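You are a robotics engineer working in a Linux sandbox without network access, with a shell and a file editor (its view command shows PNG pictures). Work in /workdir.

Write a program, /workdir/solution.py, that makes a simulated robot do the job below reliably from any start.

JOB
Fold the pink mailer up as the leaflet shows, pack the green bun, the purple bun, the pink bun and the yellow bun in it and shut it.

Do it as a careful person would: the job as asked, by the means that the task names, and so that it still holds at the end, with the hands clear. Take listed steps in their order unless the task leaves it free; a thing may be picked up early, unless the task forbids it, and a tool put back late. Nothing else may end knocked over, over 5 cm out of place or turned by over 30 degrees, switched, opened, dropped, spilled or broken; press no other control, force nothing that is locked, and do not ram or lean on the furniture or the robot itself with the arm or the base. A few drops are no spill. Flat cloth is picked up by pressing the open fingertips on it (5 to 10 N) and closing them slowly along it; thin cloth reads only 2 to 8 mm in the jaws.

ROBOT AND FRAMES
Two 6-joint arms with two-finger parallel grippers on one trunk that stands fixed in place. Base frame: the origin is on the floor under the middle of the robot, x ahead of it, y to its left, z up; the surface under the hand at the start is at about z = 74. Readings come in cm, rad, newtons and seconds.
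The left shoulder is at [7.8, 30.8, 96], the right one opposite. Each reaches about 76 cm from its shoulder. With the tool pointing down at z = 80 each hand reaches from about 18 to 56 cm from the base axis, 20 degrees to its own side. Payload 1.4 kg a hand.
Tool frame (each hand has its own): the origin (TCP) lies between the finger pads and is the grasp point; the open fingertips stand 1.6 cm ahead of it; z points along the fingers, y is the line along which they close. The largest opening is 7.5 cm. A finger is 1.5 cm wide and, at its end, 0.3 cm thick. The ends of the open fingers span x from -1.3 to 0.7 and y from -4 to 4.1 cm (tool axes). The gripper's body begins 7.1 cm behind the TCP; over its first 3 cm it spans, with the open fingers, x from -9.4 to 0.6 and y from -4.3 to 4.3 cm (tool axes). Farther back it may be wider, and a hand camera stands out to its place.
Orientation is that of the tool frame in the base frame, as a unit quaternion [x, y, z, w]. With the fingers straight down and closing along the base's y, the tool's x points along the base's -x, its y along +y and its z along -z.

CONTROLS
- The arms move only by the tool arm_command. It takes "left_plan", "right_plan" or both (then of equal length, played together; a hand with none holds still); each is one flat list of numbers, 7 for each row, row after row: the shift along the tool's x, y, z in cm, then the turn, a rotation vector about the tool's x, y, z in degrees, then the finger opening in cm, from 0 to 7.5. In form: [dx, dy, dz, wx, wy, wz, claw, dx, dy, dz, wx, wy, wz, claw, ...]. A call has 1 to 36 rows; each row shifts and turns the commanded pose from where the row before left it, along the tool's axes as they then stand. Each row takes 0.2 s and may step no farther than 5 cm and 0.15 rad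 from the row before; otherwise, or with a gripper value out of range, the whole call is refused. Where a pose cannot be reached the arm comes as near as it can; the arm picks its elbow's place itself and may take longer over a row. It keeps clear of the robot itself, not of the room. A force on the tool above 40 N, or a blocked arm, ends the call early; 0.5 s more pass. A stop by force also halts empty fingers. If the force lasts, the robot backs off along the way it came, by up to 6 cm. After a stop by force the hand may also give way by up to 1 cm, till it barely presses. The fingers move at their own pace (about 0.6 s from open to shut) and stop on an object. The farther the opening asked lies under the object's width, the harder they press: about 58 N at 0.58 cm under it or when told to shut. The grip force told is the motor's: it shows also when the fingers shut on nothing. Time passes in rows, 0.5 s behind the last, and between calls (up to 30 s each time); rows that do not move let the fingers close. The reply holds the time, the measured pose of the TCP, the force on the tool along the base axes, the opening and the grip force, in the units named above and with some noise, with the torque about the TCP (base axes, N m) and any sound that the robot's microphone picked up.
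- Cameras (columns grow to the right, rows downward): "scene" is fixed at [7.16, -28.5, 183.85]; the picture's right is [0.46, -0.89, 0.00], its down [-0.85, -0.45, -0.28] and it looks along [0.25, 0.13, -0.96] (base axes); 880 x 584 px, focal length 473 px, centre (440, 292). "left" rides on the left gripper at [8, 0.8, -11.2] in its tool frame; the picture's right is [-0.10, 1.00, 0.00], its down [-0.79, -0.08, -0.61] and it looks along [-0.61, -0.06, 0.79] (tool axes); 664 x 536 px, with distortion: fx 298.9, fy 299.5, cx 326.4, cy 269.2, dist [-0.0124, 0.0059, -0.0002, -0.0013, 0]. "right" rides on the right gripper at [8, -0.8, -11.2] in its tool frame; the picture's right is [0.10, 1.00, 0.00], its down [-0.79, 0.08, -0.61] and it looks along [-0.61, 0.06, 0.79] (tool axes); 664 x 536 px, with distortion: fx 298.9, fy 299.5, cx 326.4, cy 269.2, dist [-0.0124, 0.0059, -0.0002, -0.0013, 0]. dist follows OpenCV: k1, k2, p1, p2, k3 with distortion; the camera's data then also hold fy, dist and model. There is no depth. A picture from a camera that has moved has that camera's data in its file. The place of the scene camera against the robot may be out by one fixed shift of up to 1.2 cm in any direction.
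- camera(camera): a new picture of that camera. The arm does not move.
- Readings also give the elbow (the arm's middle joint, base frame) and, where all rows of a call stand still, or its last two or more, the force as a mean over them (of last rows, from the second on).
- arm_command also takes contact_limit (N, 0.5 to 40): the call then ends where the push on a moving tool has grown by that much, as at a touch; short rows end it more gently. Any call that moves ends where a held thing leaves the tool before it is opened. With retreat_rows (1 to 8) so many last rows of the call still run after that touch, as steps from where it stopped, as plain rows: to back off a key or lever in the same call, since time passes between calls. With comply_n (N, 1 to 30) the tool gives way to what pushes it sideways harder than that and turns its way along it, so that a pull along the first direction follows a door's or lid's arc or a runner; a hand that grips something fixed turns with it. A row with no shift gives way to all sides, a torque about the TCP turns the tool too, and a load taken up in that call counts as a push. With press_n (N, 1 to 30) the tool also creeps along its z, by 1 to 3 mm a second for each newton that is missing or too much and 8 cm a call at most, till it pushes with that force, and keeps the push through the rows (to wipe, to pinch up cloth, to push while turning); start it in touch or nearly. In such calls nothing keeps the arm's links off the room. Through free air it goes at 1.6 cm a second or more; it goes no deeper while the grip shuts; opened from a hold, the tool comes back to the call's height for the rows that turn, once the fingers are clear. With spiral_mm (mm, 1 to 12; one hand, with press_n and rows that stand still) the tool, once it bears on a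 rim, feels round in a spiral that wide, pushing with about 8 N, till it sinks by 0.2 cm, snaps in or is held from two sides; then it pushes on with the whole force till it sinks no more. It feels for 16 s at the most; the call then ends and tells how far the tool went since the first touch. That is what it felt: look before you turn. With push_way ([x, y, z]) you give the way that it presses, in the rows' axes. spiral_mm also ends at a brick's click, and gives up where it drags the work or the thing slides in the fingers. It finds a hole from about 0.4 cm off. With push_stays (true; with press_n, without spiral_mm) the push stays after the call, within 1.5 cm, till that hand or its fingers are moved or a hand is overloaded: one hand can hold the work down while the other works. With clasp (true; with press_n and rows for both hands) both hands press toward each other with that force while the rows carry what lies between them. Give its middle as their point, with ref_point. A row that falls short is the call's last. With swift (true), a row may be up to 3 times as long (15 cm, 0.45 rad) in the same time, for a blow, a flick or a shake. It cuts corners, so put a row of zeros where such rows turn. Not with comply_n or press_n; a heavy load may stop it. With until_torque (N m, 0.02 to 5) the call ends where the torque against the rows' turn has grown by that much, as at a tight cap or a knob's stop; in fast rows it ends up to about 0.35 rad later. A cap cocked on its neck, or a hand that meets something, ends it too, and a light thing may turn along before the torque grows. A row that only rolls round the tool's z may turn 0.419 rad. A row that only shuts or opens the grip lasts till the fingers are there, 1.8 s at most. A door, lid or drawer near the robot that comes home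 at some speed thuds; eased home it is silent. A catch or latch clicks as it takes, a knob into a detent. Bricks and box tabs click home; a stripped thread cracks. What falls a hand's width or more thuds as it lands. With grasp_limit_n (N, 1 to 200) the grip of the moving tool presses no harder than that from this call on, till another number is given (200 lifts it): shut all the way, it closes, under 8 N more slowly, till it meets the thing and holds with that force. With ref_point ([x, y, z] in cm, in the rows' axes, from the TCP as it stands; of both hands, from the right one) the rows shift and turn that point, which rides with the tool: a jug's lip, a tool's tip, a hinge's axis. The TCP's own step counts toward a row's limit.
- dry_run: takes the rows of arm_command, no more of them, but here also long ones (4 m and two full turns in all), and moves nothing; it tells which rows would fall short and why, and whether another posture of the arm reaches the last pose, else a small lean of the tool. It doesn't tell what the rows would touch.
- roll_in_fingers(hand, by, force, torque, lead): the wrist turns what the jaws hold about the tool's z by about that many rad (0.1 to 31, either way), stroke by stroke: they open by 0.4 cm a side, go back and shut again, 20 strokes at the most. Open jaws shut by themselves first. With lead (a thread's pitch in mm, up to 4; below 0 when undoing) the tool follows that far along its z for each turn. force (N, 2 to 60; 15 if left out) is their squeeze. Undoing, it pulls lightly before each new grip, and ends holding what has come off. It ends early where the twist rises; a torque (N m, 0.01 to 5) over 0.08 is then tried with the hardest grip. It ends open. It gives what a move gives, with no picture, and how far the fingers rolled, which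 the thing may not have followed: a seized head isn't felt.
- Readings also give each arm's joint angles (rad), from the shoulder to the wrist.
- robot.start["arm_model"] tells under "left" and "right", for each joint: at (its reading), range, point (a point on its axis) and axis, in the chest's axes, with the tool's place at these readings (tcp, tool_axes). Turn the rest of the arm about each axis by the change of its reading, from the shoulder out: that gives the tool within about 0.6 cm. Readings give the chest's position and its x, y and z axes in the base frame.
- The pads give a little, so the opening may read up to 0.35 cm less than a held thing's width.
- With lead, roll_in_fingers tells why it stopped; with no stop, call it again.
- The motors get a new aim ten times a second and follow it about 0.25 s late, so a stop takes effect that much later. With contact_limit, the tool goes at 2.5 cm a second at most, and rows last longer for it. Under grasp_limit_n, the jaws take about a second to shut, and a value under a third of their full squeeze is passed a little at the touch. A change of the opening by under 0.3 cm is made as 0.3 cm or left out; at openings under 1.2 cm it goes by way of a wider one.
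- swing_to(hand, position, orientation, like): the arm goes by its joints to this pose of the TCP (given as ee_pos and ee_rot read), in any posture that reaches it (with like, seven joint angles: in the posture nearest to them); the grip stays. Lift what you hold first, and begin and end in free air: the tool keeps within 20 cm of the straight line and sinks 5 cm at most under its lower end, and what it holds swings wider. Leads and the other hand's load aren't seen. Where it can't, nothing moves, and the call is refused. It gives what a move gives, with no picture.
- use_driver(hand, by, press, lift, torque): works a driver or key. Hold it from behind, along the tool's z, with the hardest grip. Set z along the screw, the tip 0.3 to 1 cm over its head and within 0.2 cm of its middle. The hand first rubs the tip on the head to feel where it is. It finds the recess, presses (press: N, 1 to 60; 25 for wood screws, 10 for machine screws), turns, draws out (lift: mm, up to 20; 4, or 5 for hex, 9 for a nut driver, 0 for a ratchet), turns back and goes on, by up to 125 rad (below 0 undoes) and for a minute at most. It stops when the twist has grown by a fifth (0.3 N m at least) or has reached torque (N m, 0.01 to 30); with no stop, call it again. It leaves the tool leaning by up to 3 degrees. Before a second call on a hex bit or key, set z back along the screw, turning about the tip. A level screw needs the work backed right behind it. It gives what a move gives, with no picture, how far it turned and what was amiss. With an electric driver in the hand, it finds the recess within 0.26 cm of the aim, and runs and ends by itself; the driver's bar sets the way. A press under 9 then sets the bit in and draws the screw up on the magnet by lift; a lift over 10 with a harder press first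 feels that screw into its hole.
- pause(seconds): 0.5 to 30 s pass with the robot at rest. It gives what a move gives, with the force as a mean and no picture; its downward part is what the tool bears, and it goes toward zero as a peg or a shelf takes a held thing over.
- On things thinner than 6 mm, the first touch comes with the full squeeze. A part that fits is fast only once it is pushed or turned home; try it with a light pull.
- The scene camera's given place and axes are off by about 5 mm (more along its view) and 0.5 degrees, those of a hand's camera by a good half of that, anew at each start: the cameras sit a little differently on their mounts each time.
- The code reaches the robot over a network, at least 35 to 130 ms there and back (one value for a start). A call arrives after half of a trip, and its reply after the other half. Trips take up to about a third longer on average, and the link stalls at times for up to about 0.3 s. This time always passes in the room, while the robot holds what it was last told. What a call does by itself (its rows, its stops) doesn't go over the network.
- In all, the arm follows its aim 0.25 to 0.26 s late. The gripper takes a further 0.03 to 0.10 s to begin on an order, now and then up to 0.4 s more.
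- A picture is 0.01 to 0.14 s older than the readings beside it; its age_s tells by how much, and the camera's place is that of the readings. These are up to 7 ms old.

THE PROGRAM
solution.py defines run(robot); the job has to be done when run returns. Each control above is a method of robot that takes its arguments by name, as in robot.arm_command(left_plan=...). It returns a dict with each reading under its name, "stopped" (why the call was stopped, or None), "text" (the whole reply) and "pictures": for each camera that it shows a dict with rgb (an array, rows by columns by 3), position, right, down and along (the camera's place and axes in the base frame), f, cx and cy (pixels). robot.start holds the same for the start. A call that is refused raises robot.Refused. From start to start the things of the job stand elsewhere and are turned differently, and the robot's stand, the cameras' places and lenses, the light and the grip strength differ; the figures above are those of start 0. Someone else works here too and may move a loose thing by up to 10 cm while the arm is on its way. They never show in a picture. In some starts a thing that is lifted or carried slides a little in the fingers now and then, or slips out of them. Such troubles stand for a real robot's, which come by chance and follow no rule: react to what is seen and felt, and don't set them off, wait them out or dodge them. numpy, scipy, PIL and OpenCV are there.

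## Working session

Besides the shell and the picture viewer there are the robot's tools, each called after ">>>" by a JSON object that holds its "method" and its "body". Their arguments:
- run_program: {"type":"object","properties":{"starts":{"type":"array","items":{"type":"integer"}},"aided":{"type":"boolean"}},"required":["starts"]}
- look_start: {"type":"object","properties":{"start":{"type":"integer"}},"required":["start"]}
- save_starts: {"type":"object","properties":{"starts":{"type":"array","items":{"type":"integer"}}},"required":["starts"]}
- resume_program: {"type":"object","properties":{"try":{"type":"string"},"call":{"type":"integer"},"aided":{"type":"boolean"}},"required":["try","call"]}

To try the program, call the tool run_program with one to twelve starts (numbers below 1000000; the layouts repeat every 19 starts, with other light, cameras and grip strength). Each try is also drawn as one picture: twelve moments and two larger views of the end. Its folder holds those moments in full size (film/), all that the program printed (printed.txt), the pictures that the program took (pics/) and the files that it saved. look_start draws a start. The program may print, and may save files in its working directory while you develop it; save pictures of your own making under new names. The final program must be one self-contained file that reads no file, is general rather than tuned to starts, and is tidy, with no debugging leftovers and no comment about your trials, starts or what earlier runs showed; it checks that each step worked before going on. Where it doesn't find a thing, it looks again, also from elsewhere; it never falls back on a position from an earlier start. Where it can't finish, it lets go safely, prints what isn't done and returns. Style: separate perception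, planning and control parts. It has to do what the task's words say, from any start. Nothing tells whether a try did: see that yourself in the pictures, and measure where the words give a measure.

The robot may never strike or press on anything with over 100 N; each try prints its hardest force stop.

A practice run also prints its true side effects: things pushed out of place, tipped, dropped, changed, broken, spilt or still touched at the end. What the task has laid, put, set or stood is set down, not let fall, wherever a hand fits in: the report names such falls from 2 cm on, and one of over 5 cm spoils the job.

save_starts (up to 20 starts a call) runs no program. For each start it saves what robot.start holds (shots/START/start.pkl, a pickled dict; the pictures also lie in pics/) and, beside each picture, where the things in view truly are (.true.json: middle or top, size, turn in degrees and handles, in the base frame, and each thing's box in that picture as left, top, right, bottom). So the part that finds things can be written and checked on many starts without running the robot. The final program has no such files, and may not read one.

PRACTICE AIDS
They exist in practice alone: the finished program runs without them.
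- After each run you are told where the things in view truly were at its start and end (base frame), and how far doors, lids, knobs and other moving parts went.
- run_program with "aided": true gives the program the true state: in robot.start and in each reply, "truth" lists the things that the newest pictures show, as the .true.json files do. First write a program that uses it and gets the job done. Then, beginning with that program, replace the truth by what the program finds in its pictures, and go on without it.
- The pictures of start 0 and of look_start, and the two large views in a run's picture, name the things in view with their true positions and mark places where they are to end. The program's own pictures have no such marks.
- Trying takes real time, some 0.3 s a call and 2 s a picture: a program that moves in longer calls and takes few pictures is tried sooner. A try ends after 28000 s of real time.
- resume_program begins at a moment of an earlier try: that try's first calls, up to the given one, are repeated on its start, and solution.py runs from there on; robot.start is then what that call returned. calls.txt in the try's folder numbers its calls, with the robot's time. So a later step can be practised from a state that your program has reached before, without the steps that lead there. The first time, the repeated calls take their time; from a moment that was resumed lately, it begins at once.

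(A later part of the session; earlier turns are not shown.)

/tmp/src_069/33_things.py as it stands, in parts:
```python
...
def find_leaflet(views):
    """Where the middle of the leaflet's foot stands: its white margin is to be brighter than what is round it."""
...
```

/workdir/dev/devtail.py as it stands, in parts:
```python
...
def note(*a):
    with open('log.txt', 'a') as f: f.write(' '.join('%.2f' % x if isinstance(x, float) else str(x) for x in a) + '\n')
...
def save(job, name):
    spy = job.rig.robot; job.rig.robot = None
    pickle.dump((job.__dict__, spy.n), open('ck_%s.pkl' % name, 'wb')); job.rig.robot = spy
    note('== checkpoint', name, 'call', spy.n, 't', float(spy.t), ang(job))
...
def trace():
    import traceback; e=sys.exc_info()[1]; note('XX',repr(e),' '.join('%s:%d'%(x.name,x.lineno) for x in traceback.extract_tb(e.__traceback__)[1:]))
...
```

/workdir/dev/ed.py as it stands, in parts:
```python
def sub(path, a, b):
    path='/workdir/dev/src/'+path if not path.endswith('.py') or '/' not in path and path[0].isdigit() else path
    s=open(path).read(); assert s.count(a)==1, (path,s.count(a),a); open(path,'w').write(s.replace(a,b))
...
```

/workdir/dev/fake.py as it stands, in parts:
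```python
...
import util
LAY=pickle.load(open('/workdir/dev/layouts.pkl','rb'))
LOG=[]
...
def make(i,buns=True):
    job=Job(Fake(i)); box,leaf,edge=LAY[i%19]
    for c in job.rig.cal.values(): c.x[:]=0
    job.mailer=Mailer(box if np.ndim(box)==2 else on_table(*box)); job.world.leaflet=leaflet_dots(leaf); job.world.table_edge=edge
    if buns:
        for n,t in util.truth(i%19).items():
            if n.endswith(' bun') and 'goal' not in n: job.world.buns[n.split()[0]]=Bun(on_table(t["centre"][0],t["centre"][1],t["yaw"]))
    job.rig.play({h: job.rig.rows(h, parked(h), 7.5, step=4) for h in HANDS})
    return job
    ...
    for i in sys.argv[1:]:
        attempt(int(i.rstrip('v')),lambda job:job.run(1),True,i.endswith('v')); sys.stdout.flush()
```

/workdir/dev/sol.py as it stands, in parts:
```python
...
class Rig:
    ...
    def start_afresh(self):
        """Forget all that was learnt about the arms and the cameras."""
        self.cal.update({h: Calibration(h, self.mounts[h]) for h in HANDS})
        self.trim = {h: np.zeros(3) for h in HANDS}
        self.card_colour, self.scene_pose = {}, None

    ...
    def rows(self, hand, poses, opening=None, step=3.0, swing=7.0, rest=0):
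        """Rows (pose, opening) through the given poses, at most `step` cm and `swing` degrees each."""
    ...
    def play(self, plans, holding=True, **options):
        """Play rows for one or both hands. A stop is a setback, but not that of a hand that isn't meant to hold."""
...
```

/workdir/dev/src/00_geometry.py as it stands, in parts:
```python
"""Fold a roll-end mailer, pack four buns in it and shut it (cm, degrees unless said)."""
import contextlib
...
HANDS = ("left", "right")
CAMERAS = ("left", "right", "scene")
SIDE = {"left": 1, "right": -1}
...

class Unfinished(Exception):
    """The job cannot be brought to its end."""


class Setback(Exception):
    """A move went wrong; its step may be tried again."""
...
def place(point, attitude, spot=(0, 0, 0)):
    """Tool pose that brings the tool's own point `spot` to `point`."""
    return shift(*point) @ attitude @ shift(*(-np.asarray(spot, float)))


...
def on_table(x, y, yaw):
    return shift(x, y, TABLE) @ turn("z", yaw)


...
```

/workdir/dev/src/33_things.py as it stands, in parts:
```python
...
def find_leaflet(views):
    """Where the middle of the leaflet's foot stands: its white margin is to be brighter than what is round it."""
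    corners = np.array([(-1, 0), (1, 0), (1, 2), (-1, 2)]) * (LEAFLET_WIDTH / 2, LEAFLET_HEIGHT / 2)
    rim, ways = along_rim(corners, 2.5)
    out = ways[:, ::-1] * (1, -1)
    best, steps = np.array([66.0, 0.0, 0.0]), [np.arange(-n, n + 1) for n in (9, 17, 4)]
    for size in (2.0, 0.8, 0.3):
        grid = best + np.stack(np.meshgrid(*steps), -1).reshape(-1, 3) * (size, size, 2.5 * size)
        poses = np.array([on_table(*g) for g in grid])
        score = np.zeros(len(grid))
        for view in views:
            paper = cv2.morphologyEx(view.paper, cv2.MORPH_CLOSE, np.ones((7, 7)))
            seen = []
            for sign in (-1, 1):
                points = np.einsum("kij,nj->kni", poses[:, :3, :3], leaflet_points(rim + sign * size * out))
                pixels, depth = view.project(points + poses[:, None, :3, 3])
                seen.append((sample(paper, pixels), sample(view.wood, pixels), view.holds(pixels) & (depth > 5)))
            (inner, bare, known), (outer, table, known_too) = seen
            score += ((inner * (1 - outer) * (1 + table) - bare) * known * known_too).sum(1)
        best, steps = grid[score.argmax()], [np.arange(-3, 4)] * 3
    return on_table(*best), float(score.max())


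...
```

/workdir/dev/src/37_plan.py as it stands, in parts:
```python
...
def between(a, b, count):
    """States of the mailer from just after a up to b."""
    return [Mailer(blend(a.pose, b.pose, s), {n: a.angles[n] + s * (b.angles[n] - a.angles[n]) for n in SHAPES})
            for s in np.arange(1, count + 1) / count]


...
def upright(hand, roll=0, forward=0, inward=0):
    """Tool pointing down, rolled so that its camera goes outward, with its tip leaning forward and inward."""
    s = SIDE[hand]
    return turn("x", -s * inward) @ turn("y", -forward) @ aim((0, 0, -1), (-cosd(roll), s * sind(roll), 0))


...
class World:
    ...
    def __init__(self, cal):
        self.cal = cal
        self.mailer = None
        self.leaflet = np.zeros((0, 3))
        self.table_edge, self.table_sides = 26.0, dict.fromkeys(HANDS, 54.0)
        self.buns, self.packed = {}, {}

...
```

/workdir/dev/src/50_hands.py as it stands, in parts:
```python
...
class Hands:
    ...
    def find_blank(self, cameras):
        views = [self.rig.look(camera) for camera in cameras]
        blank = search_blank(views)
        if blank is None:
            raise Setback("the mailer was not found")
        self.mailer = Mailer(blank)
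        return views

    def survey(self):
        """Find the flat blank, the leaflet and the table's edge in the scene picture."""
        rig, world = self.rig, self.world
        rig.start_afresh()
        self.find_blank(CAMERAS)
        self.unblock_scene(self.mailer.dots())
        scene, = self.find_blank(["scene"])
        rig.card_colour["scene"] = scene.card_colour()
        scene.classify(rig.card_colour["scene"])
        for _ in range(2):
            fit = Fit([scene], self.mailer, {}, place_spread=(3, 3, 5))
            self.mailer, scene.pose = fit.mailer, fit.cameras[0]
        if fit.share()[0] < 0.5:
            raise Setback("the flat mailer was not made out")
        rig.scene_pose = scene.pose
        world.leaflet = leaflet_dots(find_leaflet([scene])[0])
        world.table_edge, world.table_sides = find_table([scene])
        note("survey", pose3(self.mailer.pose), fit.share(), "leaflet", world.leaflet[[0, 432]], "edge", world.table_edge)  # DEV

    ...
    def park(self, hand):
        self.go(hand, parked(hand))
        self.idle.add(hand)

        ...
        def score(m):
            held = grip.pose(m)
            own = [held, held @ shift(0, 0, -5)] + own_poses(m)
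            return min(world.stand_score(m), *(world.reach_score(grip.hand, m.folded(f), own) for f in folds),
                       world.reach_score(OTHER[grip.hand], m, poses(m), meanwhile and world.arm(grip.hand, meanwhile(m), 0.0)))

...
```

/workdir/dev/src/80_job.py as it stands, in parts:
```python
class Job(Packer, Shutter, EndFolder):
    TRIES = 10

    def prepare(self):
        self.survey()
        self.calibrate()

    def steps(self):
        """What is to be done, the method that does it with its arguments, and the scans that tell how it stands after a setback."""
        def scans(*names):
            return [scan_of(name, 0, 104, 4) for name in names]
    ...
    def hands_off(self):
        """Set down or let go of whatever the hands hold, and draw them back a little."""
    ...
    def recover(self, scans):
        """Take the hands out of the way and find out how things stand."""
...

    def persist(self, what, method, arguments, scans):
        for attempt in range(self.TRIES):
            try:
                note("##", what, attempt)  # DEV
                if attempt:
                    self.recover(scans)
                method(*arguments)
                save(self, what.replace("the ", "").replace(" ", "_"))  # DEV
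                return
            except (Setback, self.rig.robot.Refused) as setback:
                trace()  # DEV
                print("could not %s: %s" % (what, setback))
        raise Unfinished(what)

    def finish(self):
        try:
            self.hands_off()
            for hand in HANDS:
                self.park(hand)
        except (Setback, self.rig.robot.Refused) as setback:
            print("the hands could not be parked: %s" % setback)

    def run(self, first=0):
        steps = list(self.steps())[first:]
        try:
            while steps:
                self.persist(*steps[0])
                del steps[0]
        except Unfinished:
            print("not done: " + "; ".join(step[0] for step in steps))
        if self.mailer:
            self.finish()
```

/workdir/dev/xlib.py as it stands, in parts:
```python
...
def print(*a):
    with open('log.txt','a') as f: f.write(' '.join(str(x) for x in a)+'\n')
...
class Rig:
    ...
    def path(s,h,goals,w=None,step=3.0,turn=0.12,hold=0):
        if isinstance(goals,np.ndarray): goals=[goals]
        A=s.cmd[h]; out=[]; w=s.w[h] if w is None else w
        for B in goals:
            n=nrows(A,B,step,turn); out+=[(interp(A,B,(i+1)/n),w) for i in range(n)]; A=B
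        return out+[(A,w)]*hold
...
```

```bash
cd /workdir/dev; cp -r src src_087; cat > /tmp/p1.py <<'EOF'
import sys; sys.path.insert(0,'/workdir/dev')
from ed import *
sub('00_geometry.py','"""Fold a roll-end mailer, pack four buns in it and shut it (cm, degrees unless said)."""',
'''"""Fold a roll-end mailer, pack four buns in it and shut it.

Models      the arm with its errors, and the mailer as flat panels joined by creases.
Perception  fits these models, the buns and the leaflet to the cameras' pictures.
Planning    chooses holds, places for the mailer and free ways for the arms.
Control     turns true poses into rows for the arms.
The job     takes the leaflet's steps in turn, checks each, and tries it again after a setback.

Lengths are in cm and angles in degrees, unless said otherwise. Poses are 4 x 4 matrices.
"""''')
sub('00_geometry.py','''class Unfinished(Exception):
    """The job cannot be brought to its end."""


''','')
sub('33_things.py','return on_table(*best), float(score.max())','return on_table(*best)')
sub('37_plan.py','''        self.mailer = None
        self.leaflet = np.zeros((0, 3))
        self.table_edge, self.table_sides = 26.0, dict.fromkeys(HANDS, 54.0)
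''','''        self.mailer = self.table_edge = self.table_sides = None
        self.leaflet = np.zeros((0, 3))
''')
sub('50_hands.py','find_leaflet([scene])[0]','find_leaflet([scene])')
sub('50_hands.py','''    def survey(self):''','''    def seek_blank(self):
        """Look for the blank with the cameras as they stand, and else with both hands raised at other places."""
        for x, y in ((27, 42), (34, 20), (16, 48)):
            with contextlib.suppress(Setback):
                return self.find_blank(CAMERAS)
            self.rig.play({h: self.rig.rows(h, place((x, y * SIDE[h], 106), upright(h))) for h in HANDS})
        return self.find_blank(CAMERAS)

    def survey(self):''')
sub('50_hands.py','''        rig.start_afresh()
        self.find_blank(CAMERAS)
''','''        rig.start_afresh()
        self.seek_blank()
''')
between('80_job.py','    def persist(',None,'''    def persist(self, what, method, arguments, scans):
        """Try a step till it has worked, whatever it was that went wrong. Returns whether it has."""
        for attempt in range(self.TRIES):
            try:
                note("##", what, attempt)  # DEV
                if attempt:
                    self.recover(scans)
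                method(*arguments)
                save(self, what.replace("the ", "").replace(" ", "_"))  # DEV
                return True
            except Exception as setback:
                trace()  # DEV
                print("could not %s: %s" % (what, setback))
        return False

    def finish(self):
        try:
            self.hands_off()
            for hand in HANDS:
                self.park(hand)
        except Exception as setback:
            print("the hands could not be parked: %s" % setback)

    def run(self):
        left = list(itertools.dropwhile(lambda step: self.persist(*step), self.steps()))
        if self.mailer:
            self.finish()
        print("not done: " + "; ".join(step[0] for step in left) if left else "the mailer is folded, packed and shut")


''')
sub('80_job.py','class Job(Packer, Shutter, EndFolder):\n','class Job(Packer, Shutter, EndFolder):\n    """All steps in their order."""\n')
sub('fake.py','lambda job:job.run(1)','lambda job:(all(job.persist(*s) for s in list(job.steps())[1:]),job.finish())')
sub('fake.py','job.world.table_edge=edge','job.world.table_edge=edge; job.world.table_sides={h:54 for h in HANDS}')
EOF
python3 /tmp/p1.py; grep -n "find_leaflet\|Unfinished" -r src devtail.py
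for f in src/[0-8]*.py; do grep -v '# DEV$' $f | awk -v f=$f 'length($0)>120{print f": "$0}'; done | sed 's#src/##' | head -60
```

```text
src/50_hands.py:57:        world.leaflet = leaflet_dots(find_leaflet([scene]))
src/33_things.py:9:def find_leaflet(views):
20_mailer.py:         self._frames = {"base": pose @ shift(HALF_DEPTH, 0, 0) @ turn("y", self.angles["base"]) @ shift(-HALF_DEPTH, 0, 0)}
20_mailer.py:         return [name for name in SHAPES if name.startswith(ends) and not name.endswith("wing")] + ["front", "back"] * bool(ends)
20_mailer.py:         return bool(self.locked() and (np.abs(apply(inverse(self.pose), bun.pose[:3, 3])[:2]) < (HALF_DEPTH, HALF_LENGTH)).all())
20_mailer.py:         """For each panel and point: how far before the point the line of sight meets the panel; minus infinity if it doesn't."""
30_vision.py:         return np.stack([self.lens[0, 0] * x + self.lens[0, 2], self.lens[1, 1] * y + self.lens[1, 2]], -1), local[..., 2]
32_track.py:         keep = view.holds(self.pixels, 6) & (depth > 4) & (self.length > 0.25) & ~hidden.any(0) & (~is_far | on_card.any(0))
32_track.py:         return sample(self.view.pink, self.pixels - 4 * self.normal) * sample(self.view.pink, self.pixels + 5 * self.normal)
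32_track.py:     corners = [apply(mailer.frame(name), np.c_[polygon, np.full(len(polygon), CARD / 2)]) for name, polygon in SHAPES.items()]
32_track.py:         for polygon in np.split(np.round((pixels - 1.5) * 4).astype(np.int32), np.cumsum([len(c) for c in corners[:-1]])):
32_track.py:     return [{"back": float(back), "lid": float(lid)} for back in range(0, 105, 4) for lid in (0, -12, -24, -36) if back + lid >= 0]
32_track.py:             trust = np.sqrt(outline.length * total / (total + 0.3) / (1 + (0.08 * outline.scale) ** 2 + 2 * scatter)) / 1.5
33_things.py:     ends = [(x, y, z) for y in across[[0, -1]] for x in np.arange(2, 17, 2) for z in np.arange(0.3, 1.7 * x, 2) if z < 18]
34_buns.py:     return cv2.fillConvexPoly(np.zeros(size, np.uint8), cv2.convexHull(np.round(pixels * 16).astype(np.int32)), 1, shift=4)
34_buns.py:     _, labels, stats, _ = cv2.connectedComponentsWithStats(cv2.morphologyEx(bare.astype(np.uint8), cv2.MORPH_OPEN, np.ones((9, 9))))
34_buns.py:     """Finds buns in a picture, on the table and in the tray: each is a coloured swirl under a clear cover on a gold foot."""
34_buns.py:         table = [np.median(layer[wood][::7]) for layer in (self.red, self.blue)] if wood.sum() > 2000 else (-0.07, -0.33)
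34_buns.py:         self.gold = lit * free * np.clip((np.where(tray, -0.25, table[1] - 0.08) - self.blue) / 0.15, 0, 1) * (self.red > -0.25)
34_buns.py:         score = mean(self.pack, 0, 2.6) * np.minimum(mean(self.bare, 4.2, 6.0) + 0.2, 1) * np.minimum(0.5 + 20 * mean(self.gold, 1.5, 4.5), 1)
34_buns.py:         """The best of these postures at one place, slid by up to `reach` to where it fits, and how well its silhouette does."""
34_buns.py:         patch = cv2.warpAffine(self.votes.astype(np.float32), np.c_[np.eye(2) * dot, half + slack - middle * dot], (2 * (half + slack) + 1,) * 2)
34_buns.py:             shape, gold = (cv2.matchTemplate(layer, stencil, cv2.TM_CCORR) for layer, stencil in zip(cv2.split(patch), stencils))
34_buns.py:         tried = [Bun(guess.pose @ turn("z", yaw), toppled) for toppled in sorted(postures, key=lambda t: t != guess.toppled)
34_buns.py:         return self.slide([Bun(bun.pose @ turn("z", yaw), bun.toppled) for yaw in range(-8, 9, 2)], 0.6) if score > 0.1 else (bun, score)
34_buns.py:         """The colours that this bun may have: any if it is toppled so that its swirl doesn't show. In shade the swirl is paler."""
34_buns.py:         misses = {colour: min(np.linalg.norm((hue - own - pale * (BARE_COVER - own)) * (1.4, 1)) + 0.08 * pale for pale in (0, 0.3, 0.6))
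34_buns.py:         return [colour for colour, miss in misses.items() if miss <= min(0.26, *misses.values())] or list(BUN_COLOURS) * bool(bun.toppled)
34_buns.py:         """Those buns of these colours that are seen in the tray, or else on the table, and further things that might be buns."""
34_buns.py:             if score > 0.4 and self.mailer.holds(bun) == tray and bun.apart_from([*found.values(), *doubtful, *self.known]):
35_room.py: FINGER = Solid([np.vstack([block((x, 0.65), (0, thick), [z]) for z, x, thick in pair]) for pair in zip(SLICES, SLICES[1:])])
35_room.py: PLATE = Solid([block((-12, 16.2), (-43.5, 43.5), (79, 86.3)), block((2, 8), (-3, 3), (86, 190))] + [apply(arm_foot(h), SHOULDER) for h in HANDS])
35_room.py:     chains = [(1, (0, 0, 0), (0, 0, 26.4), 4.8, 5), (2, (-6, 0, 0), (-6, 0, 24.5), 4.2, 7), (3, (-2, 0, 7.4), (-8, 0, 7.4), 4.0, 3)]
35_room.py:             gaps["load"] = min(gap_to_balls(pose[None, :3, 3], self.load, self.points), pose[2, 3] - 0.85 * self.load - TABLE,
35_room.py:         tried = [shift(0, 0, up) @ pose @ shift(0, 0, -back) for up, back in ((5, 0), (11, 0), (20, 0), (0, 2), (0, 5), (0, 10), (3, 3), (8, 8))]
35_room.py:         """Postures, each with its gap, along a free way between two postures; None if none is found. A load is kept low."""
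35_room.py:         nodes += [self.cal.joints_for(place((x, y * SIDE[hand], 104), aim((0.4, 0, -1), (-1, 0, 0)))) for x, y in ((30, 42), (34, 22))]
37_plan.py:     return Grip(hand, "%s %s ear" % (hand, wall), (x * (HALF_DEPTH + high), -12.5 - out), (-x * sind(slant), cosd(slant)), (-x, 0))
37_plan.py:     """What is known of the things on the table, and how well a move would fit among them. Packed buns are in the mailer's frame."""
37_plan.py:         scored = [(self.hand_score(hand, self.mailer, pose, width, other_arm, touching) - 0.01 * i, pose) for i, pose in enumerate(poses)]
37_plan.py:         poses = [parked(hand)] + [place((x, y * SIDE[hand], 97), upright(hand)) for x, y in ((8, 49), (-2, 46), (24, 6))]
37_plan.py:             steps = [np.array(s) * (1, 2, 3) * step for s in itertools.product((0, -1, 1), repeat=3) if np.abs(s).sum() < 3]
37_plan.py:     return mailer.pose @ place((7.9, s * (12.5 + out), height), upright(hand, inward=POKE_LEAN), (0, s * (POKE_WIDTH / 2 + PAD), TIP))
37_plan.py:     """The room that this hand has for scooping its back ear up, and the pose in which the other holds the blank meanwhile."""
37_plan.py:     score, hold = world.best_pose(helper, pressing_poses(helper, mailer, [(7.9, y * SIDE[helper]) for y in (7, 3)]), 4.0,
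37_plan.py:     return [mailer.folded({wall: a, grip.panel: -14 * np.clip((a - peak + 40) / 40, 0, 1)}) for a in (90, peak - 32, peak - 16, peak)]
37_plan.py:     """On an ear or a wing that is folded by this angle. The table gives the spot, and the tool's heading and slope at first and last."""
37_plan.py:     span = ridge_point(mailer, lid, tuck, -ON_LID) + clear * np.array([cosd(lid), 0, sind(lid)]) - ridge_point(mailer, lid, tuck, ON_TUCK)
37_plan.py:     return ridge_row(hand, mailer, lid, tuck, ON_TUCK, np.degrees(np.arctan2(span[2], span[0])), np.linalg.norm(span) - 2 * PAD)
37_plan.py:     """The way that shuts the lid: (pose, opening, the fingertip that steers: 1 for the front one, -1 for the rear one, 0 for none)."""
37_plan.py:     wedged = [row for row in ((25, 82, 1.0), (28, 88, 0.8), (30, 94, 0.5), (32, 100, 0.2), (33, 105, 0)) if sum(row) > sum(first) + 7]
37_plan.py:     rows = [(*ridge_row(hand, mailer, *row, ON_TUCK, np.interp(sum(row), (42, 95), (10, -2)), 6.5), 1) for row in astride]
37_plan.py:                    ((63, 35, 3.7), (68, 32, 3.7), (73, 22, 3.9), (78, 10, 4.2), (84, 4, 4.4), (89, 0, 4.4), (93, 0, 4.4))]
37_plan.py:     point = apply(inverse(mailer.pose) @ end_state(hand, mailer, outer, rolled).frame(hand + " inner"), (along, s * (19.8 + reach), 0))
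37_plan.py:     inner = apply(inverse(mailer.pose) @ end_state(hand, mailer, outer, rolled).frame(hand + " inner"), (along, s * (19.8 + reach), 0))
37_plan.py: ROLL = ((82, 40, 4.4), (84, 55, 4.4), (85, 75, 4.4), (85, 95, 4.4), (85, 110, 4.5), (85, 125, 4.7), (86, 140, 5.0), (87, 155, 5.3),
37_plan.py:     """The way that raises an end from where it rests and rolls it over: a push with shut fingers, or astride it if it is bent well over."""
37_plan.py:     outer, rolled = mailer.angles[hand + " outer"], np.clip(mailer.angles[hand + " top"] + mailer.angles[hand + " inner"], 0, 140)
37_plan.py:         first, done = [end_push_row(hand, mailer, a, rolled + a / 3, 4.4, 60) for a in np.linspace(min(outer - 10, 22), 78, 4)], rolled + 33
37_plan.py:         first, done = [roll_row(hand, mailer, a, rolled + a / 3 - 22, 4.4) for a in np.linspace(np.clip(outer - 8, 42, 78), 82, 4)], rolled + 10
38_planbuns.py:     """The tool in a bun's level frame: from above, and leaning back toward its camera. A flat reach holds with the very tips."""
38_planbuns.py:         return min(1.0, *(world.hand_score(self.hand, world.mailer, pose, self.opening, without=[self.colour]) for pose in poses))
```

```bash
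cd /workdir/dev; for f in src/[0-8]*.py; do grep -v '# DEV$' $f | awk -v f=$f 'length($0)>120{print f": "$0}'; done | sed 's#src/##' | tail -n +61
```

```text
38_planbuns.py:     """For a bun that has fallen into the tray: the fingers close across the tray. Its pose for the grip is in the base frame."""
38_planbuns.py:         grip = shift(*local.pose[:3, 3] + (aside, 0, higher)) @ bun_grip(hand, lean, follow * skew - 90 * end, end * tilt)
38_planbuns.py:     """The best way to move a bun aside; if it lies toppled on the table, one that turns it back by a quarter on the way."""
38_planbuns.py:         cost = 0.005 * np.linalg.norm(way[:3]) + 0.001 * np.linalg.norm(way[3:]) + 0.03 * (49 - y) + 0.05 * bool(yaw % 90)
38_planbuns.py:             best = max(best, (min(free, pick.room(world, *in_and_out(spot @ pick.leave))) - cost, spot), key=lambda found: found[0])
38_planbuns.py:     return world.mailer.holds(bun) and not bun.toppled and front > -4.0 and any(y - 3.4 < low and high < y + 3.4 for y in free_berths(world))
38_planbuns.py:     """Where a bun enters the tray and where it is to stand, leaving room at the hand's own end for so many that follow."""
38_planbuns.py:     """The tool with a bun that stands on its front edge, so that the wrist keeps off the lid. The camera is toward the hand's own end."""
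38_planbuns.py:     stops = ((21 * s, 1.5, 1.0), (17 * s, 2.0, 1.0), (17 * s, 9.0, 1.0), (enter, 9.0, 1.0), (enter, 0.8, 0.0), (berth, 0.0, 0.0))
38_planbuns.py:     """For a bun that has fallen into the tray: a hand, its pose with the shut fingertips on the bun, and the way to a free berth."""
38_planbuns.py:     pose = place((x, y, CARD + bun.height), turn("y", -BUN_TILT) @ turn("z", -90 * SIDE[hand]) @ upright(hand), (-0.3, 0, TIP))
38_planbuns.py:     return hand, world.best_pose(hand, [pose for pose in poses if world.seen_share(hand, pose, bun) == 1] or poses, 7.5, None)[1]
38_planbuns.py:     """Hands and their poses for looking over all of the table. The places that are hinted at, also meanwhile, come first."""
38_planbuns.py:     waiting = [(hand, place((x, y * SIDE[hand], TABLE + z), upright(hand, 0, lean))) for x, y, z, lean in places for hand in HANDS]
38_planbuns.py:     waiting += [close_lookout(world, Bun(on_table(x, y * s, 0))) for x, y in ((20, 12), (20, 47), (23, 30)) for s in (1, -1)]
40_control.py:             count = max(1, int(np.ceil(max(np.linalg.norm(change[:3]) / step, np.linalg.norm(change[3:]) / swing) - 0.01)))
40_control.py:             costs.append(costs[-1] + 1e-6 + max(np.linalg.norm(change[:3]) / 4.4, np.linalg.norm(change[3:]) / 7.8) / pace)
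40_control.py:             count = int(max(np.linalg.norm(change[:3]) / step, np.linalg.norm(change[3:]) / swing, abs(opening - width) / step)) + 1
50_hands.py:         way = None if joint_margin(end) < 1 else room.route(begin, end, BUN if load else max(opening, rig.opening[hand]))
50_hands.py:             if min([gap_to_balls(*balls, *arm) - 1.5 for arm in arms] + [gap_to_balls(*balls, m.dots()[::3]) for m in states] + [9]) < 2.0:
50_hands.py:         """Bring the model up to date from new pictures, trying the states of each scan. In doubt, look again and search."""
50_hands.py:         flat = [name for name, angle in self.mailer.angles.items() if abs(angle) < 4 and not name.endswith(("ear", "front", "back"))]
50_hands.py:             fit = max(fit, self.fit(views, search_mailer(views, expected), spreads, scans), key=lambda f: f.support.sum())
50_hands.py:             self.rig.play({hand: [(pose, opening)] * 2 + self.rig.rows(hand, pose @ shift(0, 0, -back), opening, step=1.5)}, holding=False)
50_hands.py:             path += between(path[-1], state, int(max(np.linalg.norm(change[:3]) / 1.5, np.linalg.norm(change[3:]) / 5) / pace) + 1)
50_hands.py:         """Slide the mailer, with its creases at rest, to the best place near the wished one, or else near where it is."""
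50_hands.py:         The hand that carries it is also to reach `own_poses(mailer)`, and is at `meanwhile(mailer)` while the other works.
50_hands.py:                        world.reach_score(OTHER[grip.hand], m, poses(m), meanwhile and world.arm(grip.hand, meanwhile(m), 0.0)))
60_fold.py:         """Push an ear or a wing round with the shut fingertips. Both arms yield to its spring, so the aim is led on as they do."""
60_fold.py:         rig.play({hand: [(rig.goal(hand), 1.5)] * 2 + rig.rows(hand, top, 1.5, rest=1) + [(top, 0.0)] * 5}, holding=False, grasp_limit_n=squeeze)
60_fold.py:             return [end_push_row(hand, m, 35, 10, 4.4, 60)[0] @ shift(0, 0, -4), roll_row(hand, m, 84, 55, 4.4)[0], roll_row(hand, m, 90, 180, 5)[0]]
60_fold.py:         self.mailer = self.mailer.folded({name: 89 if name in ("front", "back") else 90 for name in self.mailer.locked()})
70_pack.py:         return BunFinder(view, self.mailer, world.standing(), [ball for arm in arms if arm is not None for ball in zip(*arm)])
70_pack.py:         """Look for the buns whose places aren't known: with the cameras as they stand, in the tray, then from all over the table."""
70_pack.py:             if self.missing_buns() and self.mailer.locked() and self.world.hand_score(hand, self.mailer, tray_lookout(hand, self.mailer), 7.5) > 0:
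70_pack.py:         """Correct a bun's place from the hand's camera. It is a setback if that is by over so many cm, or if the bun lies otherwise."""
70_pack.py:         rig.move(hand, shift(0, 0, 7.5 if pick.in_tray else 2.5) @ pose @ shift(0, 0, -max(pick.lean - 30, 0) / 25), step=1.0, rest=2)
70_pack.py:         rig.move(hand, [shift(0, 0, higher - 0.25) @ pose, shift(*way + 0.4 * unit(way) + (0, 0, higher - 0.25)) @ pose], step=0.4, rest=1)
70_pack.py:         if pick.in_tray and np.linalg.norm(plan_drag(self.world, bun)[2]) > 0.6 and (pick.score < 0.75 or not bun.toppled):
70_pack.py:         if self.grips or world.reach_score(hand, self.mailer, packing_poses(hand, self.mailer, pick.lean, *berths)) < 0.3:
75_shut.py:         """A lid that has been bent forward before is in the way of carrying the mailer, which then stays where it is."""
75_shut.py:             self.present(self.steady(other, *self.LID_HOLD), lambda m: [row[0] for row in closing_rows(hand, m)[::2]], (32, 14, 0),
80_job.py:         """What is to be done, the method that does it with its arguments, and the scans that tell how it stands after a setback."""
80_job.py:             yield "lock the %s end" % side, self.lock_end, [side], [scan_of_end(side)] + scans("back", "front") * (side == "right")
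```

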